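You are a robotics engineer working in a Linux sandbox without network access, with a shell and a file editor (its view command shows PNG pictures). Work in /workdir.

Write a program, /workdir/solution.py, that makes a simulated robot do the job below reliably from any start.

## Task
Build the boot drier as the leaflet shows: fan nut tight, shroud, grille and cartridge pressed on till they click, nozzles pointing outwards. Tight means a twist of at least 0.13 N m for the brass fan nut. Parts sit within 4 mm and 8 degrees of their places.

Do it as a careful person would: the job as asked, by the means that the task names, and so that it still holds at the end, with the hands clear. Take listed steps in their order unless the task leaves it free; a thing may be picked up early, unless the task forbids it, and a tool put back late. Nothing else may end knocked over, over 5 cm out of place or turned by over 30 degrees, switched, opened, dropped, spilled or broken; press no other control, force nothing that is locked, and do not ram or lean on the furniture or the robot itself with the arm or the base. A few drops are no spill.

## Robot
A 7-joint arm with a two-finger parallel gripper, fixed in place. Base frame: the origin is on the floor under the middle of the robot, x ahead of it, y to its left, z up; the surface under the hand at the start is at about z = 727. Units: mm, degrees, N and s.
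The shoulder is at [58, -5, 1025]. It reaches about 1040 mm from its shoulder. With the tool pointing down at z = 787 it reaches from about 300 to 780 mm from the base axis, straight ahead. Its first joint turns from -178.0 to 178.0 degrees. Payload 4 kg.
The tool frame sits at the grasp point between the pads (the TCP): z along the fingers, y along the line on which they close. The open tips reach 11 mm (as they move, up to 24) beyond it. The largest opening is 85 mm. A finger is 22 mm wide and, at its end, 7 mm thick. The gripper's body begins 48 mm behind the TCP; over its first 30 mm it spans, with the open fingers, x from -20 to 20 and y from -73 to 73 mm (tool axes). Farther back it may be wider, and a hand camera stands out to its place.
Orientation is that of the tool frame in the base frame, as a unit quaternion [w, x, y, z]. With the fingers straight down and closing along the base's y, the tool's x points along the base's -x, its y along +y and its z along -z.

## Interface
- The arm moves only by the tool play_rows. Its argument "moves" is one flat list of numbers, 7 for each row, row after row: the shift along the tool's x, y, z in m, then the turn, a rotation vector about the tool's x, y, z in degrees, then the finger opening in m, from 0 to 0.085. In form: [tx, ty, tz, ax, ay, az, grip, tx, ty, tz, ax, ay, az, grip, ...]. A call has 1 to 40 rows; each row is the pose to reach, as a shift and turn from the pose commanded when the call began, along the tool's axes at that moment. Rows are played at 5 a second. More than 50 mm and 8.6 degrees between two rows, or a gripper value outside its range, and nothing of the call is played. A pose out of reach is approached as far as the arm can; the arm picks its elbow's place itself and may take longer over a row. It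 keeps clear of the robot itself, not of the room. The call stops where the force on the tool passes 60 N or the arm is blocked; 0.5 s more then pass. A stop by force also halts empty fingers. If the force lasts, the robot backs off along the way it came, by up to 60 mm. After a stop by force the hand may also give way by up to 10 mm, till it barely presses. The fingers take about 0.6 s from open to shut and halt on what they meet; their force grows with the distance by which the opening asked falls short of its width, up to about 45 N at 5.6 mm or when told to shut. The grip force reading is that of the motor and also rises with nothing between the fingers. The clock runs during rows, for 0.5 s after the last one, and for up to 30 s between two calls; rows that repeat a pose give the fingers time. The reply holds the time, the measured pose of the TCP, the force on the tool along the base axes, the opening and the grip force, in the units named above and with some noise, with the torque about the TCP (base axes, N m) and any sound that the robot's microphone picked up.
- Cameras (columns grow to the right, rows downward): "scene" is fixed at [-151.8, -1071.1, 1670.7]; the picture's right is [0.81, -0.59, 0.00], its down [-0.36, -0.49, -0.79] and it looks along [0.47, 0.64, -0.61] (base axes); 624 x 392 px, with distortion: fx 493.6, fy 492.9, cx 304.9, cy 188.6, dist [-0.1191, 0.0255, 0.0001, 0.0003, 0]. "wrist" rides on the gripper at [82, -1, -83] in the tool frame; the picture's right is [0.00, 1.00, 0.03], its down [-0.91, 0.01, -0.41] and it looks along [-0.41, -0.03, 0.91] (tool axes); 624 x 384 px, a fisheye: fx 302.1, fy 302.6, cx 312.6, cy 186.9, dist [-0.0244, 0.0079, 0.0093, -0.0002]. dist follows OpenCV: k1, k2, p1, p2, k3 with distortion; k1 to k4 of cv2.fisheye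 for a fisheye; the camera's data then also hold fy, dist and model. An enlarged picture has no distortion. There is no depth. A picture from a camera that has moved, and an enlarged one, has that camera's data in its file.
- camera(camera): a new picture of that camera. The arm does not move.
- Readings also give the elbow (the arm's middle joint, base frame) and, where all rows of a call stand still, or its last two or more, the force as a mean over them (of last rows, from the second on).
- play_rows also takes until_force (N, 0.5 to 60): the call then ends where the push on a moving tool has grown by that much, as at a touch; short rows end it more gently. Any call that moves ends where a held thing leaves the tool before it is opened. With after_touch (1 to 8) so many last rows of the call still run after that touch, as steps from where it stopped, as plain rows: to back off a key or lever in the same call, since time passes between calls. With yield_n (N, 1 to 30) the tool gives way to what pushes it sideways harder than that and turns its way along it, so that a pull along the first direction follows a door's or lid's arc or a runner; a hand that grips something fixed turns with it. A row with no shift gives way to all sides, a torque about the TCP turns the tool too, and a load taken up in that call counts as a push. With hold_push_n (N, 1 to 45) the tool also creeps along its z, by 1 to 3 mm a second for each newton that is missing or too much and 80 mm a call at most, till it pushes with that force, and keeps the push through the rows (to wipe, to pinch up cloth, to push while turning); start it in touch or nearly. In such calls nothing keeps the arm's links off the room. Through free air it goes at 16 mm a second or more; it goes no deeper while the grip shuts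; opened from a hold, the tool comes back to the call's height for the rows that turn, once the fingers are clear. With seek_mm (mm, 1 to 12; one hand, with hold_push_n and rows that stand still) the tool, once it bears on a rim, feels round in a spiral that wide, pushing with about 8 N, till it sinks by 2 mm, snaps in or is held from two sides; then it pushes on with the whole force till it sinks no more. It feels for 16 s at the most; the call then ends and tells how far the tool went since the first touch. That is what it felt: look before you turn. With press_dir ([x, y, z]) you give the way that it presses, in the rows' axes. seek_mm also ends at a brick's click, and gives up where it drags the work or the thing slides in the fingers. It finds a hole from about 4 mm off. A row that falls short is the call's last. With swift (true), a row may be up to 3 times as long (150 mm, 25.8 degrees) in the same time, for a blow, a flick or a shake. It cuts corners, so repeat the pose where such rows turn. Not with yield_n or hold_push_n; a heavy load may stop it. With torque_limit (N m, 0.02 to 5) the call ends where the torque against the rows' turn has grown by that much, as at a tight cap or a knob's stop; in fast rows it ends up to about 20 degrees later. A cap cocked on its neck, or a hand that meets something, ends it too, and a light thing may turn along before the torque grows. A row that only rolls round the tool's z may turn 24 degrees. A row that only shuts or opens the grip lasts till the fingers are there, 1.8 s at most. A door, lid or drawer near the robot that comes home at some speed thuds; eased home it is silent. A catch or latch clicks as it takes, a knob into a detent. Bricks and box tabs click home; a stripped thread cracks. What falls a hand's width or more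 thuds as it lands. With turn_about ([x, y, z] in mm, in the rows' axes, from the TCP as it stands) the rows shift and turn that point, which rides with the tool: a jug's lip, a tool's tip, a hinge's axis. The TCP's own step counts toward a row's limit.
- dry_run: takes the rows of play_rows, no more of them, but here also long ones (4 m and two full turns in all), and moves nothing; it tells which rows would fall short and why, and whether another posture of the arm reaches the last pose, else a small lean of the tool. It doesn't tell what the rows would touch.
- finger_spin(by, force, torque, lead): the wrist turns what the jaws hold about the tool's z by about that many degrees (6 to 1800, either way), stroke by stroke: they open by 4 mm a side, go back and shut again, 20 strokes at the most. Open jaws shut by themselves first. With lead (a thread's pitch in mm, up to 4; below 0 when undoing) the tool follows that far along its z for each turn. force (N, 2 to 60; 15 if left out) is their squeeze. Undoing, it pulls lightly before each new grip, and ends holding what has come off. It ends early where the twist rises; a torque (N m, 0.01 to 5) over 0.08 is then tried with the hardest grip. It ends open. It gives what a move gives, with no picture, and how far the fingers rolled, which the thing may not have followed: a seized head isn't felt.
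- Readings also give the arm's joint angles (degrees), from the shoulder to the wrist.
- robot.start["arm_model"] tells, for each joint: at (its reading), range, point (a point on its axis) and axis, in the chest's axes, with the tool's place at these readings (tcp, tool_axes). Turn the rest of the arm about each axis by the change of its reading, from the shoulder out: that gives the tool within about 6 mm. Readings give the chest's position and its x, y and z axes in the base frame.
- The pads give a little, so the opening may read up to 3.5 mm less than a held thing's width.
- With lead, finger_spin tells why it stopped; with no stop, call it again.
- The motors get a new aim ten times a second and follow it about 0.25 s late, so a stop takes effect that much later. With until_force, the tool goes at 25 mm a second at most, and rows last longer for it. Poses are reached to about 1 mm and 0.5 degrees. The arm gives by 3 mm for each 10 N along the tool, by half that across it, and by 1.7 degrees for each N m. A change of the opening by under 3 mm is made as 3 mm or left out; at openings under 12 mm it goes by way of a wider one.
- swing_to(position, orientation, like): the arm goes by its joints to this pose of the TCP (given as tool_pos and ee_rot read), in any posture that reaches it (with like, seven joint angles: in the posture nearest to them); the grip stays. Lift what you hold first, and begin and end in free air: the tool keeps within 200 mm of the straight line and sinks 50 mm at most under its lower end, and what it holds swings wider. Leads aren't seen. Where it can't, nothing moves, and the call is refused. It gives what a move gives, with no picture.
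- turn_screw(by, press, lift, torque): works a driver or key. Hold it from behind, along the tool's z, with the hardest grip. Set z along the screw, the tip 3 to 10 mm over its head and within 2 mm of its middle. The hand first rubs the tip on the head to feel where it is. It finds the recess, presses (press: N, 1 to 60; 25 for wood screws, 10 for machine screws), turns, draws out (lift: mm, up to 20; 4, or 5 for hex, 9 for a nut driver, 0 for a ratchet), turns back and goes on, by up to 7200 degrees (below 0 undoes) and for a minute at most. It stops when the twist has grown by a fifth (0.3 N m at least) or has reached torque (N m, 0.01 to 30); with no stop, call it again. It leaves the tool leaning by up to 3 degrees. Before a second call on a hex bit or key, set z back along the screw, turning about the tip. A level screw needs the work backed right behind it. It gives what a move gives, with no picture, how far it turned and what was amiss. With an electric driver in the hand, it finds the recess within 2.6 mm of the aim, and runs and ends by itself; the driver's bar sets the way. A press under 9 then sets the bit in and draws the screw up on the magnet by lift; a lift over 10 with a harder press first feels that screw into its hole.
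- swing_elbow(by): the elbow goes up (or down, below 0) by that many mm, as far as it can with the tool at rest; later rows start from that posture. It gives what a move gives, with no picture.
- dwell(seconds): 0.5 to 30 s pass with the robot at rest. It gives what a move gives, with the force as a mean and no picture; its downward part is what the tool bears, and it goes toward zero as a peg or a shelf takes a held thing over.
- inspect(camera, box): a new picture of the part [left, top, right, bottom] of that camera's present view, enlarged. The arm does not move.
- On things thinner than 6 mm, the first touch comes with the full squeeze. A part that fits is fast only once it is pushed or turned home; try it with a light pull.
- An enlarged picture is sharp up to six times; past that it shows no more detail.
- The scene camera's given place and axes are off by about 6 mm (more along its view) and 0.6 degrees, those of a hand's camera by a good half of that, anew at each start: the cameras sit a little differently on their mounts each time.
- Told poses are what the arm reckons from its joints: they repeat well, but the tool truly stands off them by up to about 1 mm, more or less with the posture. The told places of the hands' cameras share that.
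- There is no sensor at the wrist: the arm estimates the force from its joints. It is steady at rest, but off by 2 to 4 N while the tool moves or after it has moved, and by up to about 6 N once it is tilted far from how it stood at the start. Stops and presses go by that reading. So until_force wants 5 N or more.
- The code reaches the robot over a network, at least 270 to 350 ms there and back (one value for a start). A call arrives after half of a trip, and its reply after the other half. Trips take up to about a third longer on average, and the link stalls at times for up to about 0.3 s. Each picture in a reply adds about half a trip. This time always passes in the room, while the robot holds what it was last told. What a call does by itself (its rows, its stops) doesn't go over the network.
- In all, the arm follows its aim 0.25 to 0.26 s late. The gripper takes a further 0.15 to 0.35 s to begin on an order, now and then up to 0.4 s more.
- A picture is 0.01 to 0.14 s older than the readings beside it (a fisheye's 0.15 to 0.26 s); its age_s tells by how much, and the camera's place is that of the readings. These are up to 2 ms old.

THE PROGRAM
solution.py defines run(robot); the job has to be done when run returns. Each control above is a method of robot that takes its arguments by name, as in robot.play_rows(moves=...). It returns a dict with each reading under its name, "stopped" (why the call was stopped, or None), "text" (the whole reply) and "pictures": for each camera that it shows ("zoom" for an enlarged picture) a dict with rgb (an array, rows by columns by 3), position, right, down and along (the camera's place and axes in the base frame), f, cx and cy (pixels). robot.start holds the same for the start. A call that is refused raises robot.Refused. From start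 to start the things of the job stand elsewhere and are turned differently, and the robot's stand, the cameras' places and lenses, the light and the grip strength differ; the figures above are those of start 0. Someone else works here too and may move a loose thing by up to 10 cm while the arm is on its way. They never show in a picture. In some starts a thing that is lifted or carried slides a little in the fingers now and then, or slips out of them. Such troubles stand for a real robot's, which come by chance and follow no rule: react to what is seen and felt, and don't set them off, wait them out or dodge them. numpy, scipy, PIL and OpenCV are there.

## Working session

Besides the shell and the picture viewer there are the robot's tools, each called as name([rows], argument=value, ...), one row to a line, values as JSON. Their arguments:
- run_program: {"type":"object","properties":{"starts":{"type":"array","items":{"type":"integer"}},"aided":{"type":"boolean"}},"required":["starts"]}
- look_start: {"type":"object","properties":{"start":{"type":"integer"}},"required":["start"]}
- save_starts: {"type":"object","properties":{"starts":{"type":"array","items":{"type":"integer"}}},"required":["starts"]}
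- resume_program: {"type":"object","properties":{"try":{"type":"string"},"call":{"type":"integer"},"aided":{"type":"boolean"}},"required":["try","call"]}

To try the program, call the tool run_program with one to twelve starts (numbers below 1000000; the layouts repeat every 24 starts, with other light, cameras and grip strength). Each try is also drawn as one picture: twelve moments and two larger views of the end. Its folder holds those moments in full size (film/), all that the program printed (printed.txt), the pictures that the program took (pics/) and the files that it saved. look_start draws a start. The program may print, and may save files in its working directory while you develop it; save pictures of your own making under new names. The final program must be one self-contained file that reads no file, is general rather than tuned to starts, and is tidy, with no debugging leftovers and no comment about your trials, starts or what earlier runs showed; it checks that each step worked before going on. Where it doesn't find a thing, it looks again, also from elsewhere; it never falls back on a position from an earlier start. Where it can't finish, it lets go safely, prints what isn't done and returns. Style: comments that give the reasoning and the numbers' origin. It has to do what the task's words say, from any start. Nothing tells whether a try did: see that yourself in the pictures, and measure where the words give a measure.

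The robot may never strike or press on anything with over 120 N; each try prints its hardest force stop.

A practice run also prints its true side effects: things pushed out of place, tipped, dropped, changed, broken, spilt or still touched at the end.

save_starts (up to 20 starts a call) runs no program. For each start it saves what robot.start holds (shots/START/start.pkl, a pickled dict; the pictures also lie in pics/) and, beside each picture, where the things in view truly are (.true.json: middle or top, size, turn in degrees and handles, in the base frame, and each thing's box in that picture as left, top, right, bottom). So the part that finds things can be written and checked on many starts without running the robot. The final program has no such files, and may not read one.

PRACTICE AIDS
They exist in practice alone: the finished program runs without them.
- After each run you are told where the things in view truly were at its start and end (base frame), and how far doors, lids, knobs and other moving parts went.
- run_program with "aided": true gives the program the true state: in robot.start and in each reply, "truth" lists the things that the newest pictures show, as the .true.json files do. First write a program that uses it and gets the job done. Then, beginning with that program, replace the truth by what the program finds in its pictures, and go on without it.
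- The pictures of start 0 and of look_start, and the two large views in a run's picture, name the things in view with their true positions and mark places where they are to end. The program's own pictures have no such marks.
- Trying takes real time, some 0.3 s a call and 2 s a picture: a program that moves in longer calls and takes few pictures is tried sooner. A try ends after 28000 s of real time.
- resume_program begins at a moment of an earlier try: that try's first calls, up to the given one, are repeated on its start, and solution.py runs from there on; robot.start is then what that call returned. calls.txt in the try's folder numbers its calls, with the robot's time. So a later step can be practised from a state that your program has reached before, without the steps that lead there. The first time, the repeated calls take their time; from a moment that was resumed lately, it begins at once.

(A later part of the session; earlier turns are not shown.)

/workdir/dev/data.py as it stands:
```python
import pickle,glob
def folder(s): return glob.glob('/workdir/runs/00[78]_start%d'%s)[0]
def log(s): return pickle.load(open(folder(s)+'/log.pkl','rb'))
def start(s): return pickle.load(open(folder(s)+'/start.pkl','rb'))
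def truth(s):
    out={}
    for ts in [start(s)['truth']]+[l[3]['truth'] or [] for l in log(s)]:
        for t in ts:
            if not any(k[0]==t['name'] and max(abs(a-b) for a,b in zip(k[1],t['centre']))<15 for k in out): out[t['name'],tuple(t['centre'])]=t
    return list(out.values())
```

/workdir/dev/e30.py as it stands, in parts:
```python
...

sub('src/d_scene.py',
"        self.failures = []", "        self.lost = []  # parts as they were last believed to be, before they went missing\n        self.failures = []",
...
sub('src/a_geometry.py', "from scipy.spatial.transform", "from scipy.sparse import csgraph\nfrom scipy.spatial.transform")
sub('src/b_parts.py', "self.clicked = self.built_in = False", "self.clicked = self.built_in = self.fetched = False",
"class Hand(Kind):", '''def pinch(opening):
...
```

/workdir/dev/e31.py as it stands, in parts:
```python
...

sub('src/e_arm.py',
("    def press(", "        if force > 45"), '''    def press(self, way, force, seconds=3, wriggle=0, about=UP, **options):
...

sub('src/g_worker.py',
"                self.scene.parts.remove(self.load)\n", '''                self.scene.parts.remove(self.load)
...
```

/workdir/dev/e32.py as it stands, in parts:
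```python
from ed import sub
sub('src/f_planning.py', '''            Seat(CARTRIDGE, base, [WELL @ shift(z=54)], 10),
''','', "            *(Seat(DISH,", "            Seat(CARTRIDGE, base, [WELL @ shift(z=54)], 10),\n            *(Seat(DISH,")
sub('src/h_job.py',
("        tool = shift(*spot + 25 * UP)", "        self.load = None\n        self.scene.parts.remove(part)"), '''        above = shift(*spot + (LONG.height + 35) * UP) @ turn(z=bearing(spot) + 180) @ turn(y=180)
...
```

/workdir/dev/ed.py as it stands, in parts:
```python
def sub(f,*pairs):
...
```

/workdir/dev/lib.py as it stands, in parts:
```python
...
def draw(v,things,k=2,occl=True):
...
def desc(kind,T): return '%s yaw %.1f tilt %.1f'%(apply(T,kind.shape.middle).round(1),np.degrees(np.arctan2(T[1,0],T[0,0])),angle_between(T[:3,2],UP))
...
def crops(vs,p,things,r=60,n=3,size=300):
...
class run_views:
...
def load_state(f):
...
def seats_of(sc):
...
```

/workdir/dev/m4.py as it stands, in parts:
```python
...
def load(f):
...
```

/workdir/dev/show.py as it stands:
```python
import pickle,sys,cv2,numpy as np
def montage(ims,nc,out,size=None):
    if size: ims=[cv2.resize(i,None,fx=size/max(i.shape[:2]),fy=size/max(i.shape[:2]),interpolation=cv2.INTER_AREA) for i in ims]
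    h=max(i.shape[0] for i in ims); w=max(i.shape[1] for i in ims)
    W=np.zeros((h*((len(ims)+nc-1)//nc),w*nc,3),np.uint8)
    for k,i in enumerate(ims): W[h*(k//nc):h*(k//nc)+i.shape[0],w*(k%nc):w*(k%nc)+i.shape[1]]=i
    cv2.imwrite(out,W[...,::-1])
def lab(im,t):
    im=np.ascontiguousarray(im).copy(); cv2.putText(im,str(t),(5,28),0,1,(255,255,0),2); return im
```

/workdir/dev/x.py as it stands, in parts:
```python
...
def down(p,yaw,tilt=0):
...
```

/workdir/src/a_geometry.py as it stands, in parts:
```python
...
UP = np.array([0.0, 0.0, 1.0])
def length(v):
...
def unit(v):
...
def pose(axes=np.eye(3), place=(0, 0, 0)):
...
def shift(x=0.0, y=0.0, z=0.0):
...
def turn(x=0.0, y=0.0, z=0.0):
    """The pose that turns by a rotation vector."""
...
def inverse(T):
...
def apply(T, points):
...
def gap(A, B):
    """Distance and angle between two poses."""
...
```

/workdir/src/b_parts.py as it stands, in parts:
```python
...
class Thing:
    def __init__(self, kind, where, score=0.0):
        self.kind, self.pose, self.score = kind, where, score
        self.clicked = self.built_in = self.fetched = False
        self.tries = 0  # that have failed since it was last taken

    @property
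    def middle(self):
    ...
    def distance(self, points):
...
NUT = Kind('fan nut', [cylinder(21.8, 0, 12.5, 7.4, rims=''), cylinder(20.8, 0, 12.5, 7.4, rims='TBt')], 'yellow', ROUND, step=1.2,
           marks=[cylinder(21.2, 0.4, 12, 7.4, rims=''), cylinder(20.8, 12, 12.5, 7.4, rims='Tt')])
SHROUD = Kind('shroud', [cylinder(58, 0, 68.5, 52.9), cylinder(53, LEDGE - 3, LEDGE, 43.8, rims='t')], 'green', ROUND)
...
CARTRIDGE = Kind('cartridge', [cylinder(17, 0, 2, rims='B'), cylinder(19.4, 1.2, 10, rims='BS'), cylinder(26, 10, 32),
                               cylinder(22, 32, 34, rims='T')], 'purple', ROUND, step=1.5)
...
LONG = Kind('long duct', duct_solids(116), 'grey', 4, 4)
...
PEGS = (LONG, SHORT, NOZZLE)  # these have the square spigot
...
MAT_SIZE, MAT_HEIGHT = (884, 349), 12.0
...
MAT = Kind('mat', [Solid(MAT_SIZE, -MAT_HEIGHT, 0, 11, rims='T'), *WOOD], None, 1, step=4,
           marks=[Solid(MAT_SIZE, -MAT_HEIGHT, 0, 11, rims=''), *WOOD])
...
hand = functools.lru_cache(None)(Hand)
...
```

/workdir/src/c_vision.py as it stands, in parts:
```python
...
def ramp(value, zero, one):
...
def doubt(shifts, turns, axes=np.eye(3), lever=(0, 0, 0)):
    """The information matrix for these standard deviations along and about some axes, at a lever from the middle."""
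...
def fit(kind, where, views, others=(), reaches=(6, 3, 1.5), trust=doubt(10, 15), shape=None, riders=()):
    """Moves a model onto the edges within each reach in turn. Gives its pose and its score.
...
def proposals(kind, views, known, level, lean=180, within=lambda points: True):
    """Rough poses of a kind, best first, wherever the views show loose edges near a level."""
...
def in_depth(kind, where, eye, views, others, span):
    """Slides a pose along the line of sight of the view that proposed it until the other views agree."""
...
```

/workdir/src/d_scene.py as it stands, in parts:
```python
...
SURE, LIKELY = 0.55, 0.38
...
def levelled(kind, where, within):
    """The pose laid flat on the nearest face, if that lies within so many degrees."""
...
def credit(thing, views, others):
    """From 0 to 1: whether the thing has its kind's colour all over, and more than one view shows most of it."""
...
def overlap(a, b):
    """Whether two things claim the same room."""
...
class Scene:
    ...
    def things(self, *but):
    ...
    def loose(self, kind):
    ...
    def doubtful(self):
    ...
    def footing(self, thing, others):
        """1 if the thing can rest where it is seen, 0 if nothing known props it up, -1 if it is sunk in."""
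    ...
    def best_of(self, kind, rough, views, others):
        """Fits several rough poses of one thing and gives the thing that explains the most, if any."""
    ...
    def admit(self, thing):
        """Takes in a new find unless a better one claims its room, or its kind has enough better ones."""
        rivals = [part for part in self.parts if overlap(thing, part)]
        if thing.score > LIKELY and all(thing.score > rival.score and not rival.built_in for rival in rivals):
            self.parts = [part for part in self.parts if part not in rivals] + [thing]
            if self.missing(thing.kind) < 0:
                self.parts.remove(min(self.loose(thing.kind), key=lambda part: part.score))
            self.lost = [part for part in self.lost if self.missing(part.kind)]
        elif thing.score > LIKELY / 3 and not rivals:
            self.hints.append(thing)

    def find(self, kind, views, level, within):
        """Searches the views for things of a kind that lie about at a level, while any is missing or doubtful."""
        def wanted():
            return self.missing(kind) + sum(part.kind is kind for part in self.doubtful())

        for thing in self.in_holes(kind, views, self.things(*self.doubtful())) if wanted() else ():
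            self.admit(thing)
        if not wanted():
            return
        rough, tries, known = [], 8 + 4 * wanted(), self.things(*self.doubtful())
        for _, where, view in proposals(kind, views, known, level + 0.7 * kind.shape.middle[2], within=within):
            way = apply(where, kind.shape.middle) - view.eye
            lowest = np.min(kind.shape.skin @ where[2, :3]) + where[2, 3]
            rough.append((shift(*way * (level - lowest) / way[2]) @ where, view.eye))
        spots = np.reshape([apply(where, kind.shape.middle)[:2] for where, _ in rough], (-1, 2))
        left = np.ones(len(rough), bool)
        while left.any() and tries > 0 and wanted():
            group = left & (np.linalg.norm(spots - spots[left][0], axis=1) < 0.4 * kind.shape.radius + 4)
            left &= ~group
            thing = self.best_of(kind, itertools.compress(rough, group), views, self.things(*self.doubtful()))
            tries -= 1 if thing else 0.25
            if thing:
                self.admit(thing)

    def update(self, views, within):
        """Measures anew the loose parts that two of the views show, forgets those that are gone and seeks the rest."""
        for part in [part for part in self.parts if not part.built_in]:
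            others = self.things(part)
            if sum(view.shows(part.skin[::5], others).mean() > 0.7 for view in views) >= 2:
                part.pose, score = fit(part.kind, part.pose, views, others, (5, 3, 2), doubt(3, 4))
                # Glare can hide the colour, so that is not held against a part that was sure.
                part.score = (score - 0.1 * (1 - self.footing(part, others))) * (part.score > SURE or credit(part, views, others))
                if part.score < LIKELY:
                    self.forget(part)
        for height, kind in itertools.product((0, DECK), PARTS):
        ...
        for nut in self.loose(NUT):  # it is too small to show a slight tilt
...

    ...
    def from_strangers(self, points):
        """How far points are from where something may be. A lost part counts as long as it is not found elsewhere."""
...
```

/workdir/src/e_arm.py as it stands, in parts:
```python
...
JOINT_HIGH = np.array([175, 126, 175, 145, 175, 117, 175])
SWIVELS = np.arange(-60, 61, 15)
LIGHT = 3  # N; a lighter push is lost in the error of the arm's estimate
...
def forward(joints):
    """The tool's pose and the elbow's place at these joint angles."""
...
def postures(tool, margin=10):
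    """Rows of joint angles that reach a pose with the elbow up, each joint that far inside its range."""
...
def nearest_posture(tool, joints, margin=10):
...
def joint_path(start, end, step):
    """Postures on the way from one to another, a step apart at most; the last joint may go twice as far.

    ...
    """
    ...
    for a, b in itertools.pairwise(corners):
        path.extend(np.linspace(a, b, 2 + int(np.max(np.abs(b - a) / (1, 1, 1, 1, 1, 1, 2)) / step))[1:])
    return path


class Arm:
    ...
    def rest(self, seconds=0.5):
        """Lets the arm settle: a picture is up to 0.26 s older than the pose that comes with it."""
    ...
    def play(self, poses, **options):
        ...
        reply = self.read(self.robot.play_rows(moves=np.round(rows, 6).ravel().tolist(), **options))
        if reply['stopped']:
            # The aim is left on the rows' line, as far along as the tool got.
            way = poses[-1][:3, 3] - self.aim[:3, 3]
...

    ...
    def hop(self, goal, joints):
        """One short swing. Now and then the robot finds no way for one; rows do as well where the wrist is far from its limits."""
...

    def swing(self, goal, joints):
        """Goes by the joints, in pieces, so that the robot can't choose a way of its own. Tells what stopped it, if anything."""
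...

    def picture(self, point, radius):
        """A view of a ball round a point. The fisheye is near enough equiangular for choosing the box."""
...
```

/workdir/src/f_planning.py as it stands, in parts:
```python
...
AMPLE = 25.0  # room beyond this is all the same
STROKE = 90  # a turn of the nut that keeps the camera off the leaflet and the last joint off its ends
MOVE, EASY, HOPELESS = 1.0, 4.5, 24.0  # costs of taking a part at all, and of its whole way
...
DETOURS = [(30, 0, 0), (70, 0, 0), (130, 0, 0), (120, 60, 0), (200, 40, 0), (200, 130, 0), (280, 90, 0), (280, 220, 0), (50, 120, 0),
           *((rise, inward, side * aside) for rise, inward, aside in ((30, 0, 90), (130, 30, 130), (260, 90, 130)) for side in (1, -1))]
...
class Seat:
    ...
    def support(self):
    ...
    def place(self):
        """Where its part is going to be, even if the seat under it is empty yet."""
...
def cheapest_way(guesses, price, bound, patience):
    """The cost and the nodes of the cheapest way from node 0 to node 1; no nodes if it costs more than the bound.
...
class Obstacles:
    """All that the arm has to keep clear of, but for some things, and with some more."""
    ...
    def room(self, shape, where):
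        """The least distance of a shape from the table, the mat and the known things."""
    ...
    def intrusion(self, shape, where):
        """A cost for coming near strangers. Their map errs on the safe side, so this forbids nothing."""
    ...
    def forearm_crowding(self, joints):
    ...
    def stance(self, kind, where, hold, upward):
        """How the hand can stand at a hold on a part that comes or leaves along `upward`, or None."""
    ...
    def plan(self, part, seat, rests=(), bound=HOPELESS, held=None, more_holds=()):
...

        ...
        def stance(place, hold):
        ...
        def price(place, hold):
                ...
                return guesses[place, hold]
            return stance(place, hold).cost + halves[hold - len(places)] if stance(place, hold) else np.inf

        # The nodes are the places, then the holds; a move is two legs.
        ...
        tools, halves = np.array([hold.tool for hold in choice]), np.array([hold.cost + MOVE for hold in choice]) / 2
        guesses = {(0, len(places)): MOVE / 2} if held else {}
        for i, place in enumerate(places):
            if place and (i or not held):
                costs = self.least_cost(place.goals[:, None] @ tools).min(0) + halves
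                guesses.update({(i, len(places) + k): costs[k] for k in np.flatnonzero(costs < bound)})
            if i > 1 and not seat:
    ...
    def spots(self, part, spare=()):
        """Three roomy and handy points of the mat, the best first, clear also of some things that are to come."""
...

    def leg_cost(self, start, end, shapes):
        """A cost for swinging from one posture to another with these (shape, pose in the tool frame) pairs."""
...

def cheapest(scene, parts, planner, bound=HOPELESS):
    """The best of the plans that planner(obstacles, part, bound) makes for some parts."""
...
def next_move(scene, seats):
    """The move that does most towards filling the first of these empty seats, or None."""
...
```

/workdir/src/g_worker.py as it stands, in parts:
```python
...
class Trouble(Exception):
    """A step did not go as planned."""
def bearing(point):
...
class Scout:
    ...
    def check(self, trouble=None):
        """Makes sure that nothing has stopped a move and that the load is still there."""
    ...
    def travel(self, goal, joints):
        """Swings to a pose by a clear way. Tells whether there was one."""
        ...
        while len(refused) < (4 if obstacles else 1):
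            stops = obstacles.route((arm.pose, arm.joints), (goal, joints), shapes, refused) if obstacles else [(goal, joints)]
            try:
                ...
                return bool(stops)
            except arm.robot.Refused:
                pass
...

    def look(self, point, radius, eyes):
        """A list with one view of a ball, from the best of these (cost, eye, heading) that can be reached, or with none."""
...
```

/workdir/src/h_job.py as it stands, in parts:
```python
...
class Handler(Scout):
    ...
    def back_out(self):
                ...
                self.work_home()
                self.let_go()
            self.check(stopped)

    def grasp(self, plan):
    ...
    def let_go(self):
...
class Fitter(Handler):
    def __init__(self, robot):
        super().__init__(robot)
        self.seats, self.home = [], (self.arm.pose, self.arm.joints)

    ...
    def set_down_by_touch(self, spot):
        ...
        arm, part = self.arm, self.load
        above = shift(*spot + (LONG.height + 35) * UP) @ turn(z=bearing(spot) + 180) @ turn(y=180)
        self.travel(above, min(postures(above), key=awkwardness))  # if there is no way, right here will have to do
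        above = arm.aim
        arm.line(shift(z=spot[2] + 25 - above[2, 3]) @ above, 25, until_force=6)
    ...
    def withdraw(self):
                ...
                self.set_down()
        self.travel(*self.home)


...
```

```bash
cd /workdir && cat > dev/tt.py <<'E'
from lib import *
ims=[]
for s,p in ((141,(443,45)),(150,(473,-20))):
    R=run_views('028_start%d'%s); f=sorted(glob.glob('runs/028_start%d/state*.pkl'%s),key=lambda f:int(f.split('state')[1][:-4]))[0]
    sc=load_state(f); z=pickle.load(open(f,'rb')); vs=R[3:18]
    for v in vs: v.frame=v.told@z['err']; v.white=z['white']
    sc.parts=[q for q in sc.parts if q.kind is not NUT]
    P=np.array([*p,sc.level+6])
    pr=proposals(NUT,vs,sc.things(),sc.level+0.7*NUT.shape.middle[2],within=sc.in_the_open)
    seen=[]
    for sco,w,v in pr:
        m=apply(w,NUT.shape.middle)
        if all(length((m-q)[:2])>12 for q in seen):
            seen.append(m)
            if len(seen)<8 or length((m-P)[:2])<15: print(s,len(seen),round(sco,2),desc(NUT,w),'<<<' if length((m-P)[:2])<15 else '')
    w,sco=fit(NUT,shift(*p,sc.level),vs,sc.things(),(8,5,3,2),doubt(10,.5)); t=Thing(NUT,w)
    print('true',desc(NUT,w),sco,credit(t,vs,sc.things()),sc.footing(t,sc.things()))
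    sc.find(NUT,vs,sc.level,sc.in_the_open); print([(desc(NUT,h.pose),round(h.score,2)) for h in sc.hints+sc.loose(NUT)])
    ims.append(np.hstack(crops(vs,t.middle,[t],25,4,220)))
cv2.imwrite('/tmp/a.png',np.vstack(ims)[...,::-1])
E
OMP_NUM_THREADS=1 python dev/tt.py; sed -n '/^def templates/,/^def loose_edges/p' src/c_vision.py
```

```text
141 1 0.8 [169.7 452.5 747.7] yaw 7.0 tilt 114.6 
141 2 0.77 [206.3 -32.6 753.4] yaw 54.9 tilt 64.2 
141 3 0.76 [ 201.4 -367.4  748.2] yaw -14.3 tilt 115.4 
141 4 0.75 [ 216.2 -238.3  748.2] yaw 4.9 tilt 116.6 
141 5 0.75 [212.6  31.6 749.8] yaw -46.9 tilt 64.8 
141 6 0.75 [173.7 385.1 753.4] yaw 24.4 tilt 113.4 
141 7 0.75 [208.2 114.5 752.7] yaw -20.4 tilt 63.8 
141 46 0.61 [453.6  43.4 751.7] yaw -67.5 tilt 13.2 <<<
141 431 0.32 [433.5  42.2 751.9] yaw -5.0 tilt 108.9 <<<
true [438.7  45.2 755.5] yaw -0.0 tilt 0.0 0.07342396255477537 0.0 1
[('[172.9 452.2 761.9] yaw 28.5 tilt 87.6', np.float64(0.13)), ('[ 207.5 -366.5  763.3] yaw -48.0 tilt 83.9', np.float64(0.15)), ('[ 218.6 -235.3  752.7] yaw 7.2 tilt 87.2', np.float64(0.17)), ('[215.3  24.7 754.8] yaw -48.0 tilt 66.7', np.float64(0.13)), ('[173.9 390.8 754. ] yaw 25.3 tilt 67.7', np.float64(0.17)), ('[212.6 109.1 757.2] yaw -13.1 tilt 52.9', np.float64(0.21)), ('[ 207.1 -459.2  756.9] yaw 4.8 tilt 69.0', np.float64(0.25)), ('[ 215.  -434.5  772.3] yaw 5.3 tilt 61.8', np.float64(0.13))]
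150 1 0.81 [958.2 100.  739.6] yaw -170.6 tilt 105.2 
150 2 0.81 [886.5  80.6 742.8] yaw -171.7 tilt 82.7 
150 3 0.8 [953.5 142.6 744.8] yaw 149.9 tilt 83.4 
150 4 0.79 [849.6 110.4 741.5] yaw -152.4 tilt 103.0 
150 5 0.78 [963.1  72.8 744.4] yaw 140.3 tilt 60.3 
150 6 0.78 [936.9 154.6 741.5] yaw 147.8 tilt 87.1 
150 7 0.77 [845.1 165.4 741.8] yaw -134.5 tilt 83.6 
150 36 0.71 [479.9 -21.  743.5] yaw 146.8 tilt 11.2 <<<
true [474.2 -19.7 741.5] yaw -0.0 tilt 0.0 0.12541466688497016 0.3067568705502317 1
[('[962.2 107.8 750.5] yaw -146.6 tilt 80.6', np.float64(0.13)), ('[895.3  78.8 737.8] yaw -167.4 tilt 83.5', np.float64(0.16)), ('[848.7 107.8 751.7] yaw -152.3 tilt 76.5', np.float64(0.22)), ('[939.4 152.8 736.5] yaw 155.5 tilt 90.3', np.float64(0.32)), ('[946.3  91.  745.5] yaw -169.3 tilt 80.7', np.float64(0.38)), ('[840.9 101.3 752.9] yaw 119.7 tilt 78.3', np.float64(0.15)), ('[967.  116.4 749.8] yaw -150.2 tilt 77.8', np.float64(0.18)), ('[881.2 153.7 738.3] yaw 146.3 tilt 74.9', np.float64(0.25))]
def templates(kind, lean):
    """The kind's outline from every side within `lean` of its top and at every roll, on a grid of cells.

    Gives a sparse matrix with one row for each, their rotations into the camera's axes, the size
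    of a cell and the number of cells from the middle to the border.
    """
    shape, count, side = kind.shape, 48, 14
    cell = shape.radius / (side - 1.5)
    turns, columns, runs = [], [], []
    for polar in np.arange(0, lean + 1, 15 if kind.folds == ROUND else 18):
        round_about = 360 / kind.folds if kind.folds else 0
        for azimuth in spaced(0, round_about, 20 / max(np.sin(np.radians(polar)), 0.01)):
            camera = shift(*shape.middle) @ turn(z=azimuth) @ turn(y=polar) @ shift(z=450) @ turn(x=180)
            p, t = shape.contour(camera[:3, 3])
            run = np.cumsum(length(np.cross(t, camera[:3, 2])))
            some = np.searchsorted(run, spaced(0, run[-1], run[-1] / count))
            a, b = ((q[:, 0] + 1j * q[:, 1]) * 450 / q[:, 2] / cell
                    for q in (apply(inverse(camera), p[some] + ahead * t[some]) for ahead in (0, 1)))
            for roll in spaced(0, 360, 10 if kind.folds else 10 / max(np.sin(np.radians(polar)), 0.01)):
                spin = np.exp(1j * np.radians(roll))
                x, y = (np.clip(np.round(part(a * spin)), -side, side) + side for part in (np.real, np.imag))
                way = np.round(np.angle((b - a) * spin) / np.pi * BINS) % BINS
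                columns.append((way * (2 * side + 1) + y) * (2 * side + 1) + x)
                turns.append((turn(z=roll) @ inverse(camera))[:3, :3])
                runs.append(run[-1])
    rows = np.repeat(np.arange(len(turns)), count)
    # A side with few edges is the more easily matched by chance, so it counts for less.
    worth = np.repeat((np.array(runs) / max(runs)) ** 0.3 / count, count).astype(np.float32)
    matrix = sparse.csr_matrix((worth, (rows, np.concatenate(columns).astype(int))),
                               (len(turns), BINS * (2 * side + 1) ** 2))
    return matrix, np.array(turns), cell, side


def loose_edges(view, colour, known):
```

View /tmp/a.png

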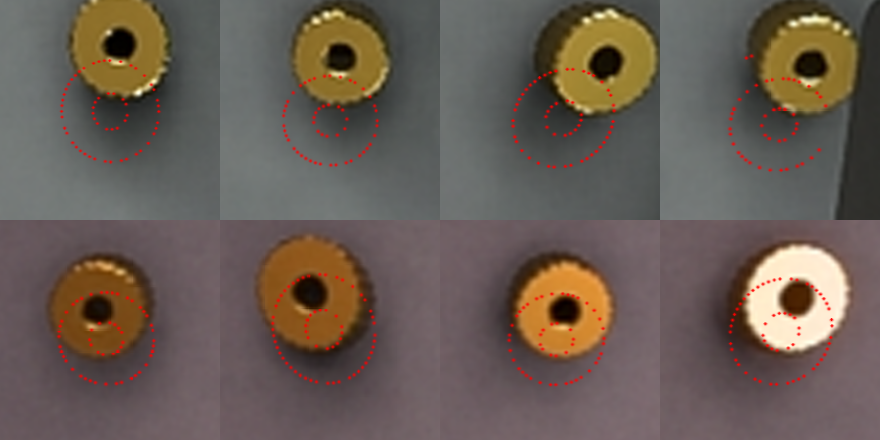

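```bash
cd /workdir && cat dev/surv.py dev/ed.py; sed -n '/^class Match/,/^def best_fit/p' src/c_vision.py
```

```text
import sys,os
src=sys.argv[1]
import lib
from lib import *
if src!='src':
    for f in sorted(glob.glob('/workdir/%s/*.py'%src)): exec(compile(open(f).read(),f,'exec'),lib.__dict__)
    lib.KINDS={k.name:k for k in (lib.MAT,lib.BASE,*lib.PARTS)}
from lib import *
from multiprocessing import Pool
def one(d):
    t=time.time(); D='/workdir/runs/'+d; n=min(int(f.split('state')[-1][:-4]) for f in glob.glob(D+'/state*')); ref=load_state(D+'/state%d.pkl'%n); z=pickle.load(open(D+'/state%d.pkl'%n,'rb'))
    vs=run_views(d)[3:18]
    for v in vs: v.frame=v.told@z['err']
    sc=Scene(ref.mat,ref.base); sc.map_strangers(vs); sc.update(vs,sc.in_the_open); out=''
    same=lambda p,q:p.kind is q.kind and np.all(np.less(difference(p.kind,p.pose,q.pose),(5,12)))
    for p in ref.parts:
        q=[q for q in sc.parts if same(p,q)]
        if not q: out+=' -%s'%p.kind.name
        elif q[0].score<.55: out+=' %s %.2f'%(p.kind.name,q[0].score)
    for q in sc.parts:
        if not any(same(p,q) for p in ref.parts): out+=' +%s %.2f'%(q.kind.name,q.score)
    return '%s %.0fs%s'%(d,time.time()-t,out)
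D=sys.argv[2:] or [d.split('/')[-1] for d in sorted(glob.glob('/workdir/runs/02[14]*')+glob.glob('/workdir/runs/01[58]*')) if d[-3:] not in('105','115')]
for r in Pool(1).imap(one,D): print(r,flush=True)
def sub(f,*pairs):
    p='/workdir/'+f; s=open(p).read()
    for a,b in zip(pairs[::2],pairs[1::2]):
        if isinstance(a,tuple):
            assert s.count(a[0])==1,(a[0],s.count(a[0])); i=s.index(a[0]); j=s.index(a[1],i+1) if a[1] else len(s); s=s[:i]+b+s[j:]
        else:
            assert s.count(a)==1,(a,s.count(a)); s=s.replace(a,b)
    open(p,'w').write(s)
class Match:
    """The visible edge points of a model at one pose, each with the picture's edges beside it (offsets in mm)."""

    def __init__(self, kind, where, views, others, reach, shape=None):
        self.pivot = apply(where, kind.shape.middle)
        parts = [[np.zeros((0, *size)) for size in ((3,), (3,), (), (), (4, 4), (6,), (6,), (6,))]]
        for view in views:
            if view.covers(self.pivot, 0.7 * kind.shape.radius):
                parts.append(view.edges_beside(shape or kind.shape, where, others, kind.colour, reach))
        self.gather(filter(None, parts))

    def gather(self, parts):
        self.columns = [np.concatenate(column) for column in zip(*parts)]
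        self.points, self.across, self.outer, self.pixel, self.frames, self.offsets, self.weights, self.pulls = self.columns
        # How each point moves across its edge as the thing shifts (mm) and turns (degrees) about its middle.
        self.slopes = np.c_[self.across, np.radians(np.cross(self.points - self.pivot, self.across))]

    def joined(self, others):
        """This match and some others, as if all were of one thing."""
        whole = copy.copy(self)
        whole.gather(match.columns for match in (self, *others))
        return whole

    def agreement(self, moved=0.0, blur=0.3):
        """For each point: how well it lies on an edge."""
        width = np.hypot(blur, 0.8 * self.pixel)[:, None]
        return np.max(self.weights * np.exp(-0.5 * ((self.offsets - np.reshape(moved, (-1, 1))) / width) ** 2), 1)

    def score(self, moved=0.0, blur=0.3):
        """The share of the model's edges that the pictures show. Inner ones are often faint and count half."""
        counts = 0.5 + 0.5 * self.outer
        return counts @ self.agreement(moved, blur) / (counts.sum() + 8)

    def evidence(self, blur=0.3):
        """Grows with each point on an edge and falls with each that finds none: this compares rival poses."""
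        return np.sum(self.agreement(blur=blur) - 0.2 - 0.15 * self.outer)

    def solve(self, slopes, blurs, trust, drift):
        """The change that brings the points onto edges, drawn ever more narrowly to the nearest ones.

        `trust` is the information matrix of what was known before, `drift` the change made since.
        """
        change = np.zeros(slopes.shape[1])
        for blur in blurs:
            width = np.hypot(blur, 0.5 * self.pixel)
            pull = self.pulls * np.exp(-0.5 * ((self.offsets - (slopes @ change)[:, None]) / width[:, None]) ** 2)
            total = pull.sum(1) + 1e-9
            # Neighbours on one edge err alike, so about four of them make one measurement.
            weight = total / (total + 0.3) / width ** 2 / 4
            change = np.linalg.solve(slopes.T @ (slopes * weight[:, None]) + trust,
                                     slopes.T @ (weight * np.sum(pull * self.offsets, 1) / total) - trust @ drift)
        return change


def moved(where, pivot, change):
    where = shift(*change[:3]) @ turn_about(pivot, change[3:6]) @ where
    return shift(*where[:3, 3]) @ turn(*rotation_vector(where))  # built anew, so that rounding errors don't pile up


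def doubt(shifts, turns, axes=np.eye(3), lever=(0, 0, 0)):
    """The information matrix for these standard deviations along and about some axes, at a lever from the middle."""
    there = np.eye(6)
    there[:3, 3:] = np.radians(np.cross(np.eye(3), lever)).T
    scaled = np.kron(np.eye(2), axes.T) @ there / np.r_[np.broadcast_to(shifts, 3), np.broadcast_to(turns, 3)][:, None]
    return scaled.T @ scaled


LEVEL = doubt(10, (0.05, 0.05, 10))  # for what lies flat


def fit(kind, where, views, others=(), reaches=(6, 3, 1.5), trust=doubt(10, 15), shape=None, riders=()):
    """Moves a model onto the edges within each reach in turn. Gives its pose and its score.

    `riders` are pairs of a kind and a pose on the model: things that move with it, and whose edges count too.
    """
    drift, score = np.zeros(6), 0.0
    for reach in reaches:
        group = [Thing(rider, where @ offset) for rider, offset in riders]
        match = Match(kind, where, views, [*others, *group], reach, shape).joined(
            Match(thing.kind, thing.pose, views, [Thing(kind, where), *others, *set(group) - {thing}], reach) for thing in group)
        change = match.solve(match.slopes, reach * np.array([0.5, 0.5, 0.4, 0.3, 0.25, 0.2, 0.15]), trust, drift)
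        where, drift, score = moved(where, match.pivot, change), drift + change, match.score(match.slopes @ change)
    return where, score


def best_fit(kind, starts, *details):
```

```bash
cd /workdir && cat > dev/tt.py <<'E'
from ed import sub
sub('src/d_scene.py', ("        left = np.ones(len(rough), bool)\n","    def update(self"), '''        left, groups = np.ones(len(rough), bool), []
        while left.any() and len(groups) < 120:
            near = left & (length(spots - spots[left][0]) < 0.4 * kind.shape.radius + 4)
            left &= ~near
            groups.append(list(itertools.compress(rough, near)))
        # In one view, floor tiles and labels match a small outline by chance; but the other views don't agree.
        groups.sort(key=lambda group: -max(in_depth(kind, levelled(kind, where, 25), eye, views, (), 12)[1] for where, eye in group[:2]))
        while groups and tries > 0 and wanted():
            thing = self.best_of(kind, groups.pop(0), views, self.things(*self.doubtful()))
            tries -= 1 if thing else 0.25
            if thing:
                self.admit(thing)

''')
E
python dev/tt.py; export OMP_NUM_THREADS=1; L="028_start141 028_start150 028_start147 028_start142 028_start144"; (timeout 570 python dev/surv.py src $L > /tmp/s1.txt 2>&1 &  timeout 570 python dev/surv.py old/src028 $L > /tmp/s2.txt 2>&1; wait); cat /tmp/s1.txt; echo; cat /tmp/s2.txt
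```

```text
028_start141 91s -grille -filter cartridge 0.51 -fan nut +fan nut 0.61 +grille 0.53 +filter 0.44
028_start150 85s cartridge 0.45 -long duct -fan nut +fan nut 0.67 +long duct 0.55
028_start147 89s -long duct -cartridge +long duct 0.52
028_start142 70s cartridge 0.43 -fan nut +fan nut 0.49
028_start144 75s cartridge 0.49 -nozzle +nozzle 0.46

028_start141 76s -grille -filter cartridge 0.51 -fan nut +grille 0.53 +filter 0.44
028_start150 51s cartridge 0.45 -fan nut
028_start147 42s -cartridge
028_start142 47s cartridge 0.43 -fan nut +fan nut 0.49
028_start144 60s cartridge 0.49 -nozzle +nozzle 0.46
```

```bash
cd /workdir && sed -n '/^#406/,+5p' runs/028_start140/out.txt | head -8| cut -c1-170; awk '$1>=404 && $1<=414' runs/028_start140/moves.txt | cut -c1-200; echo;  sed -n '/^#621.*plan/,+12p' runs/028_start150/out.txt | cut -c1-170; awk '$1>=620 && $1<=629' runs/028_start150/moves.txt | cut -c1-200
```

```text
#406 897s/1309 028_pick v62 0.76 [0.6  0.12 0.03] 0.27
Trouble: the hand has met something on its way
#419 926s/1342 held 0.57 [ 2.56  0.13 -0.15] [-0.03  1.48  0.05]
#419 926s/1342 029_seat v63 0.64 [ 9.21  4.4  -0.05] [-0.01  0.02  1.51]
#422 933s/1350 held 0.56 [ 0.54  0.04 -0.38] [ 0.03  1.21 -0.04]
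#422 933s/1350 030_seat v64 0.66 [ 0.67  0.07 -0.07] [-0.    0.02  0.07]
404 895.9 swing_to   -> [526.0, -421.0, 819.8] F [-2.2, 0.3, 0.5] T [0.07, -0.15, 0.23] 41.9 q [ -67.   51.  -41.  107.  113.   30. -105.] {}
405 897.2 dwell {'seconds': 0.5}  -> [525.9, -421.2, 820.1] F [-2.1, 0.2, 0.6] T [0.08, -0.12, 0.25] 41.9 q [ -67.   51.  -41.  107.  113.   30. -105.] {}
407 898.7 play_rows {} 1 [ 0.49 -0.4   2.93  0.11 -0.19 -0.14 42.  ] -> [528.2, -422.4, 819.0] F [-1.6, 1.2, 0.1] T [-0.03, -0.22, 0.13] 41.9 q [ -67.   51.  -41.  106.  113.   30. -104.] {}
408 901.7 play_rows {'until_force': 10} 11 [-0.    0.   52.25  0.    0.    0.   42.  ] -> [550.7, -445.6, 777.2] F [0.6, -0.8, 0.0] T [0.11, -0.03, 0.11] 41.9 q [ -65.   58.  -39.  100.  116.   31. -1
409 903.8 play_rows {} 1 [0. 0. 0. 0. 0. 0. 0.] -> [550.4, -445.6, 777.1] F [0.1, -0.5, -0.4] T [0.03, -0.1, 0.09] 25.6 q [ -65.   58.  -39.  100.  116.   31. -104.] {}
410 906.8 play_rows {'until_force': 30} 11 [ 33.59  -1.71 -43.42   0.     0.     0.     0.  ] -> [550.4, -445.6, 832.4] F [-0.9, -0.8, -1.4] T [-0.02, -0.29, 0.25] 25.6 q [-65.  51. -39. 100. 102.  28
411 910.4 swing_to   -> [519.5, -420.0, 1033.1] F [0.8, 0.1, -1.0] T [-0.11, 0.02, 0.01] 25.6 q [-83.  38. -70.  94.  68.  48. -58.] {}
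412 913.7 swing_to   -> [501.3, -299.9, 890.6] F [-1.3, -1.0, 1.6] T [0.12, -0.05, -0.04] 25.6 q [-69.  43. -46.  91.  23.  49. -58.] {}
413 917.1 swing_to   -> [548.1, -224.6, 862.3] F [-12.0, -3.1, 9.1] T [-0.28, 0.34, -0.17] 25.6 q [-55.  45. -21.  88. -24.  51. -58.] {}
414 918.3 play_rows {} 2 [ 15.1    1.41 -19.87  -1.26   5.47  -9.16   0.  ] -> [540.7, -239.2, 866.2] F [-2.0, -1.4, -1.4] T [0.33, -0.24, -0.09] 25.6 q [-54.  44. -20.  88. -19.  52. -53.] {}

#621 1449s/1375 plan fan nut 21.69 12.5 36.78 14.94 34 34 mat
Trouble: the hand has met something on its way
#637 1497s/1410 update 3 base 0.84 mat 0.66 noz 0.64 car 0.41 MISSING ['fan nut']
#637 1497s/1410 noplan fan nut
#684 1570s/1466 update 15 base 0.84 mat 0.66 noz 0.65 car 0.45 MISSING []
#684 1570s/1467 plan fan nut 1.6 21.5 0.0 0.09 44 44 base
#690 1590s/1478 009_pick v169 0.52 [ 1.55 -0.34  0.  ] 0.11
#697 1606s/1500 held 0.53 [-0.17  0.19  0.08] [0.01 0.46 0.  ]
#697 1606s/1500 010_seat v170 0.79 [ 0.03  0.1  -0.04] [-0.  0.  0.]
#701 1613s/1511 held 0.6 [-0.8   0.21  0.29] [ 0.03  1.08 -0.  ]
#701 1613s/1511 011_seat v171 0.83 [-0.07 -0.02  0.05] [ 0.   -0.    0.03]
#703 1619s/1519 off [ 0.2   0.22 -0.72] []
#708 1626s/1528 012_done v172 0.64 [-0.31  0.44  0.  ] [-0. -0. -0.]
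620 1449.1 dwell {'seconds': 0.5}  -> [596.2, -504.9, 1079.7] F [-0.1, -0.5, -0.8] T [0.05, 0.09, -0.04] 85.0 q [-42.  45.  -1.  37.   5.  74.  -2.] {}
622 1460.6 play_rows {} 1 [ 0.  0.  0. -0.  0.  0. 34.] -> [596.8, -504.0, 1079.7] F [0.4, 0.4, -0.3] T [-0.06, 0.16, -0.04] 34.3 q [-42.  45.  -1.  37.   5.  74.  -2.] {}
623 1466.4 swing_to   -> [689.7, 46.9, 1078.6] F [2.0, 1.3, -0.5] T [-0.06, 0.46, -0.09] 34.3 q [ -8.  25.  -2.  80. -31.  50.  57.] {}
624 1470.2 swing_to   -> [916.0, 63.6, 843.2] F [-5.0, 1.5, 37.4] T [0.56, 1.13, 0.25] 38.2 q [ -5.  71.  -2.  34. -30.  48.  55.] {}
625 1471.5 play_rows {} 2 [  1.19  -7.95 -23.67   0.01   0.01  -0.    34.  ] -> [901.4, 61.1, 841.5] F [5.1, 2.2, 18.9] T [0.0, 0.57, -0.09] 37.8 q [ -5.  67.  -3.  42. -30.  43.  56.] {}
626 1474.7 play_rows {} 1 [ 0.  0.  0.  0.  0.  0. 85.] -> [905.2, 61.2, 848.9] F [2.0, -2.1, 3.8] T [-0.01, 0.4, 0.1] 85.0 q [ -5.  67.  -3.  42. -30.  43.  57.] {}
627 1478.2 swing_to   -> [865.7, 58.6, 1049.1] F [1.2, 1.1, 0.3] T [-0.26, 0.34, -0.09] 85.0 q [ -5.  52.  -1.  37. -26.  61.  46.] {}
628 1481.8 swing_to   -> [801.9, 59.9, 1021.9] F [-0.1, 0.0, 0.0] T [-0.03, 0.15, 0.0] 85.0 q [ 7. 52.  2. 32.  4. 78. -5.] {}
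629 1483.1 dwell {'seconds': 0.5}  -> [802.0, 59.5, 1021.9] F [0.0, 0.0, -0.1] T [-0.03, 0.17, -0.01] 85.0 q [ 7. 52.  2. 32.  4. 78. -5.] {}
```

```bash
cd /workdir && cat > dev/tt.py <<'E'
from lib import *
R=run_views('028_start140'); v=R[63]; i,ih=v.z['load']
fs=sorted(glob.glob('runs/028_start140/state*.pkl'),key=lambda f:int(f.split('state')[1][:-4])); f=[f for f in fs if int(f.split('state')[1][:-4])<=406][-1]
sc=load_state(f); part=sc.loose(CARTRIDGE)[0]; ob=Obstacles(sc,part)
a=np.array([-69,43,-46,91,23,49,-58.]); b=np.array([-55,45,-21,88,-24,51,-58.])
for s in np.linspace(0,1.6,9):
    q=a+(b-a)*s; T=forward(q)[0]; H=hand(26); d=H.shape.distance(apply(inverse(T),ob.points)); p=ob.points[d.argmin()]
    print(round(s,1),T[:3,3],'hand %.1f'%d.min(),p,apply(inverse(T),p),'load %.1f'%ob.room(CARTRIDGE.shape,T@ih),T[2,:3])
ims=[cv2.resize(draw(R[k],[t for t in R[k].things if t.kind is not MAT],1),(500,500)) for k in (62,63)]
cv2.imwrite('/tmp/a.png',np.hstack(ims)[...,::-1])
E
OMP_NUM_THREADS=1 python dev/tt.py; awk '$1>=413 && $1<=419' runs/028_start140/moves.txt | cut -c1-200; grep -E "^#(3[6-9]|40)[0-9] " runs/028_start140/out.txt | cut -c1-140
```

```text
0.0 [ 504.55 -304.04  880.62] hand 56.8 [ 460.09 -341.75  811.89] [30.14 67.   52.2 ] load 25.0 [-0.04 -0.26 -0.97]
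0.2 [ 507.27 -281.47  870.43] hand 37.7 [ 547.73 -252.86  822.16] [-15.9  -28.9   60.81] load 25.0 [-0.16 -0.25 -0.95]
0.4 [ 513.98 -261.81  864.24] hand 25.5 [ 547.73 -252.86  822.16] [  2.81 -22.2   49.89] load 19.0 [-0.27 -0.24 -0.93]
0.6 [ 524.64 -245.84  861.38] hand 16.7 [ 547.73 -252.86  822.16] [ 18.46 -14.99  39.44] load 5.9 [-0.36 -0.22 -0.91]
0.8 [ 539.   -234.17  861.26] hand 16.4 [ 550.54 -238.41  822.1 ] [18.91 -4.63 36.13] load -1.9 [-0.45 -0.19 -0.87]
1.0 [ 556.62 -227.28  863.44] hand 12.7 [ 549.69 -217.26  822.11] [15.6  17.19 36.3 ] load -0.3 [-0.52 -0.16 -0.84]
1.2 [ 576.92 -225.46  867.66] hand 17.9 [ 567.58 -217.07  821.79] [24.32 18.48 36.44] load 4.8 [-0.58 -0.13 -0.8 ]
1.4 [ 599.18 -228.81  873.83] hand 26.1 [ 585.29 -219.23  821.48] [33.63 22.44 37.3 ] load 19.0 [-0.64 -0.11 -0.76]
1.6 [ 622.65 -237.26  882.06] hand 31.4 [ 651.57 -185.6   867.8 ] [-31.99  20.01  47.79] load 25.0 [-0.69 -0.09 -0.72]
413 917.1 swing_to   -> [548.1, -224.6, 862.3] F [-12.0, -3.1, 9.1] T [-0.28, 0.34, -0.17] 25.6 q [-55.  45. -21.  88. -24.  51. -58.] {}
414 918.3 play_rows {} 2 [ 15.1    1.41 -19.87  -1.26   5.47  -9.16   0.  ] -> [540.7, -239.2, 866.2] F [-2.0, -1.4, -1.4] T [0.33, -0.24, -0.09] 25.6 q [-54.  44. -20.  88. -19.  52. -53.] {}
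415 920.3 swing_to   -> [540.5, -239.0, 936.6] F [0.0, 0.3, -0.4] T [0.04, 0.04, -0.18] 25.6 q [-55.  38. -22.  83. -17.  61. -58.] {}
416 922.7 swing_to   -> [603.4, -220.8, 915.2] F [-2.9, 2.2, -2.1] T [0.04, -0.27, -0.34] 25.6 q [-49.  43. -10.  86. -45.  56. -58.] {}
417 925.0 swing_to   -> [656.7, -255.5, 891.7] F [-1.5, -0.4, -2.6] T [0.28, -0.23, 0.07] 25.6 q [-44.  48.  -0.  88. -71.  52. -58.] {}
418 926.3 dwell {'seconds': 0.5}  -> [656.7, -255.5, 891.6] F [-1.4, -0.4, -2.6] T [0.3, -0.23, 0.07] 25.6 q [-44.  48.  -0.  88. -71.  52. -58.] {}
#361 806s/1227 023_done v54 0.75 [0.92 0.26 0.05] [-0.04  2.52 -0.06]
#375 833s/1246 update 3 base 0.79 mat 0.67 car 0.60 MISSING []
#375 833s/1247 plan grille 2.81 58 21.93 36.59 80 80 base
#381 845s/1254 024_pick v58 0.86 [ 0.29  0.42 -0.  ] 0.65
#389 861s/1272 held 0.84 [-0.32  0.45 -1.44] [-0.02 -0.87 -0.02]
#389 861s/1272 025_seat v59 0.76 [-0.15  0.44  0.01] [-0.   0.   0.1]
#393 867s/1280 held 0.82 [-0.6  -0.02 -0.08] [ 0.01 -0.57  0.  ]
#393 867s/1280 026_seat v60 0.74 [-0.08  0.01 -0.01] [0.   0.   0.02]
#395 871s/1287 off [-0.45  0.03 -0.34] ['snap']
#399 877s/1295 027_done v61 0.81 [ 0.17 -0.02 -0.02] [ 0. -0.  0.]
#399 877s/1296 plan cartridge 6.19 26 37.95 51.59 42 48 base
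#406 897s/1309 028_pick v62 0.76 [0.6  0.12 0.03] 0.27
```

```bash
cd /workdir && cat > dev/tt.py <<'E'
from ed import sub
sub('src/d_scene.py', '''        # In one view, floor tiles and labels match a small outline by chance; but the other views don't agree.
        groups.sort(key=lambda group: -max(in_depth(kind, levelled(kind, where, 25), eye, views, (), 12)[1] for where, eye in group[:2]))
''','''        if kind in (NUT, CARTRIDGE):  # in one view, floor tiles and labels match so small an outline; in all of them they don't
            groups.sort(key=lambda group: -max(in_depth(kind, levelled(kind, where, 25), eye, views, (), 12)[1]
                                               for where, eye in group[:2]))
''',
'''        rivals = [part for part in self.parts if overlap(thing, part)]
''','''        rivals = [part for part in self.parts if overlap(thing, part)]
        if self.from_strangers(thing.middle + 50 * UP) < 0 and thing.kind not in PEGS:  # it may be a pattern on a label
            thing.score = min(thing.score, SURE - 0.01)
''')
sub('src/e_arm.py', ("    def swing(self, goal, joints):","            if reply['stopped']:\n                return reply['stopped']"), '''    def swing(self, origin, goal, joints):
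        """Goes by the joints, in pieces, so that the robot can't choose a way of its own. Tells what stopped it, if anything."""
        path = [origin, *joint_path(origin, joints, 50)]
        for before, after in itertools.pairwise(path):
            start = self.pose
            if before[5] * after[5] < 0:  # only the wrist is to move, so this counts from the true joints
                like = self.joints + after - before
                reply = self.hop(shift(*(start - forward(self.joints)[0])[:3, 3]) @ forward(like)[0], like)
            else:
                reply = self.hop(goal if after is path[-1] else forward(after)[0], after)
''')
sub('src/g_worker.py', ("            stops = obstacles.route(","            except arm.robot.Refused"), '''            ends = (arm.pose, arm.joints), (goal, joints)
            stops = obstacles.route(*ends, shapes, refused) if obstacles else ends
            try:
                for origin, stop in itertools.pairwise(stops):
                    refused.append(stop[1])
                    self.check(arm.swing(origin[1], *stop))
                    refused.pop()
                return bool(stops)
''', "    def look(self, point, radius, eyes):", '''    def hover(self, point):
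        """Swings to a point with the fingers down. Tells whether there was a way."""
        tool = shift(*point) @ turn(z=bearing(point) + 180) @ turn(y=180)
        return self.travel(tool, min(postures(tool), key=awkwardness))

    def look(self, point, radius, eyes):''')
sub('src/h_job.py', ("        above = shift(*spot + (LONG.height + 35) * UP)","        above = arm.aim"), '''        self.hover(spot + (LONG.height + 35) * UP)  # if there is no way, right here will have to do
''', "        self.travel(*self.home)\n", '''        # The drier is 290 mm tall; the hand ends well above that, and nearer to the robot.
        if self.scene and not any(self.hover((400, y, self.scene.level + 440)) for y in (0, 200, -200)):
            raise Trouble('there is no clear way for the arm')
''', "        self.seats, self.home = [], (self.arm.pose, self.arm.joints)", "        self.seats = []",
"        self.let_go()\n        view = arm.picture(apply(goal", "        self.let_go()\n        part.places.append(goal)\n        view = arm.picture(apply(goal")
sub('src/b_parts.py', "        self.tries = 0  # that have failed since it was last taken\n", "        self.tries = 0  # that have failed since it was last taken\n        self.places = []  # the poses in which it has been put down\n")
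sub('src/f_planning.py',
"            return stance(place, hold).cost + halves[hold - len(places)] if stance(place, hold) else np.inf\n",
'''            return stance(place, hold).cost + halves[hold - len(places)] + tolls[place] if stance(place, hold) else np.inf

        def toll(rest):
            # A rest should be near; and one that has been tried has not kept its promise.
            return gap(rest.place, part.pose)[0] / 800 + sum(gap(rest.place, old)[0] < 20 for old in part.places)
''',
"        guesses = {(0, len(places)): MOVE / 2} if held else {}\n", "        tolls, guesses = [0, 0, *map(toll, rests)], {(0, len(places)): MOVE / 2} if held else {}\n",
".min(0) + halves\n", ".min(0) + halves + tolls[i]\n",
("    def leg_cost(self","def cheapest(scene"), '''    def peril(self, tool, shapes):
        """A cost for the chance that the load, if it slipped here, would bounce off the table."""
        if len(shapes) == 1:
            return 0
        x, y, z = apply(inverse(self.scene.mat.pose) @ tool @ shapes[1][1], shapes[1][0].corners).T
        # The table ends about 150 mm beside the mat and 80 mm before it.
        margin = min(MAT_SIZE[0] / 2 + 150 - abs(x.mean()), MAT_SIZE[1] / 2 + 80 + y.mean())
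        return 0.5 * np.exp(min(-margin / max(0.7 * z.min(), 30), 1))

    def leg_cost(self, start, end, shapes):
        """A cost for swinging from one posture to another with the hand and its load, as (shape, pose in the tool frame)."""
        path = joint_path(start, end, STEP)
        cost = 0.5 + np.sum(length(np.diff([forward(joints)[0][:3, 3] for joints in path], axis=0))) / 1000 + len(path) / 200
        # A part may have been moved since it was seen, so the way should lead over the tallest, too;
        # but what is carried should not have far to fall.
        lofty = LONG.height + 10 if len(shapes) == 1 else SHROUD.height
        for joints in sorted(path, key=lambda joints: np.sum(joints) % 1):  # out of order, a clash shows sooner
            tool = forward(joints)[0]
            for shape, offset in shapes:
                room = self.room(shape, tool @ offset)
                low = ramp(apply(tool @ offset, shape.corners)[:, 2].min() - self.scene.level, lofty, lofty - 60)
                cost += (np.inf if room < 1 else 0) + 3 * ramp(room, AMPLE, 0) ** 3 + 0.2 * low + self.intrusion(shape, tool @ offset) / 3
            cost += self.forearm_crowding(joints) + self.peril(tool, shapes)
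            if cost == np.inf:
                break
        return cost

    def route(self, start, goal, shapes, refused):
        """All stops of (pose, joints) on a clear way from one such stop to another, or none. Refused legs are left out."""
        def guess(i, k):
            steps = np.max(np.abs(stops[i][1] - stops[k][1]) / STRIDES) / STEP
            return 0.5 + gap(stops[i][0], stops[k][0])[0] / 1000 + steps * (1 / 400 + (perils[i] + perils[k]) / 2.5)

        stops, middle = [start, goal], (start[1] + goal[1]) / 2
        # A way with a load is also sought through the middle, low down.
        halfway = pose(forward(middle)[0][:3, :3], (start[0] + goal[0])[:3, 3] / 2), middle
        for (tool, joints), (rise, inward, aside) in itertools.product((start, goal, halfway)[:1 + len(shapes)], DETOURS):
            outward = unit(tool[:3, 3] * (1, 1, 0))
            stop = shift(*rise * UP - inward * outward + aside * np.cross(UP, outward)) @ tool
            near = nearest_posture(stop, joints)
            if near is not None and near[1] > -10 and self.leg_cost(near, near, shapes) < np.inf:
                stops.append((stop, near))
        perils = [self.peril(stop, shapes) for stop, _ in stops]
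        guesses = {(i, k): guess(i, k) for i, k in itertools.combinations(range(len(stops)), 2)
                   if i or not any(np.allclose(stops[k][1], joints, atol=3) for joints in refused)}
        _, way = cheapest_way(guesses, lambda i, k: self.leg_cost(stops[i][1], stops[k][1], shapes), 200, 6 * len(shapes) ** 2)
        return [stops[i] for i in way]


''', "STROKE = 90 ", "STEP = 1.5  # degrees at the joints between the tests of a way, or 20 mm at the most\nSTROKE = 90 ")
sub('src/e_arm.py', "np.abs(b - a) / (1, 1, 1, 1, 1, 1, 2))", "np.abs(b - a) / STRIDES)", "SWIVELS = np", "STRIDES = np.array([1, 1, 1, 1, 1, 1, 2])  # the last joint swings least about, so it may take longer steps\nSWIVELS = np",
"a step apart at most; the last joint may go twice as far.", "a step apart at most.")
E
python dev/tt.py && cat > dev/plans.py <<'E'
# cache the plans of all saved states of some runs
from lib import *
import os
out=[]
for d in sorted(glob.glob('/workdir/runs/02[78]*'))[int(sys.argv[1])::2]:
    calls=[int(l.split()[0][1:]) for l in open(d+'/out.txt') if ' plan ' in l]
    if '157' in d: calls=[c for c in calls if c<750 or c>1590]
    for c in calls:
        f=d+'/state%d.pkl'%c; sc=load_state(f); seats=[s for s in seats_of(sc) if not s.part]
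        if not seats: continue
        for p in sc.parts: p.fetched=True
        t=time.time(); p=next_move(sc,seats)
        if p:
            out.append((f,sc.parts.index(p.part),p.cost,p.hold.tool,p.hold.width,tuple(p.pick),tuple(p.place),p.seat.support.kind.name))
            print(d[-3:],c,p.part.kind.name,round(p.cost,1),p.seat.support.kind.name,round(gap(p.pick.tool,p.place.tool)[0]),'%.0fs'%(time.time()-t),flush=True)
    pickle.dump(out,open('/tmp/plans%s.pkl'%sys.argv[1],'wb'))
E
export OMP_NUM_THREADS=1; (python dev/plans.py 0 > /tmp/p0.txt 2>&1 & python dev/plans.py 1 > /tmp/p1.txt 2>&1; wait); wc -l /tmp/p?.txt; tail -n2 /tmp/p?.txt
```

```text
  279 /tmp/p0.txt
  235 /tmp/p1.txt
  514 total
==> /tmp/p0.txt <==
152 1024 nozzle 13.0 mat 263 6s
152 1067 nozzle 8.6 short duct 489 9s

==> /tmp/p1.txt <==
157 1804 nozzle 6.2 mat 179 1s
157 1850 nozzle 2.0 long duct 501 0s
```

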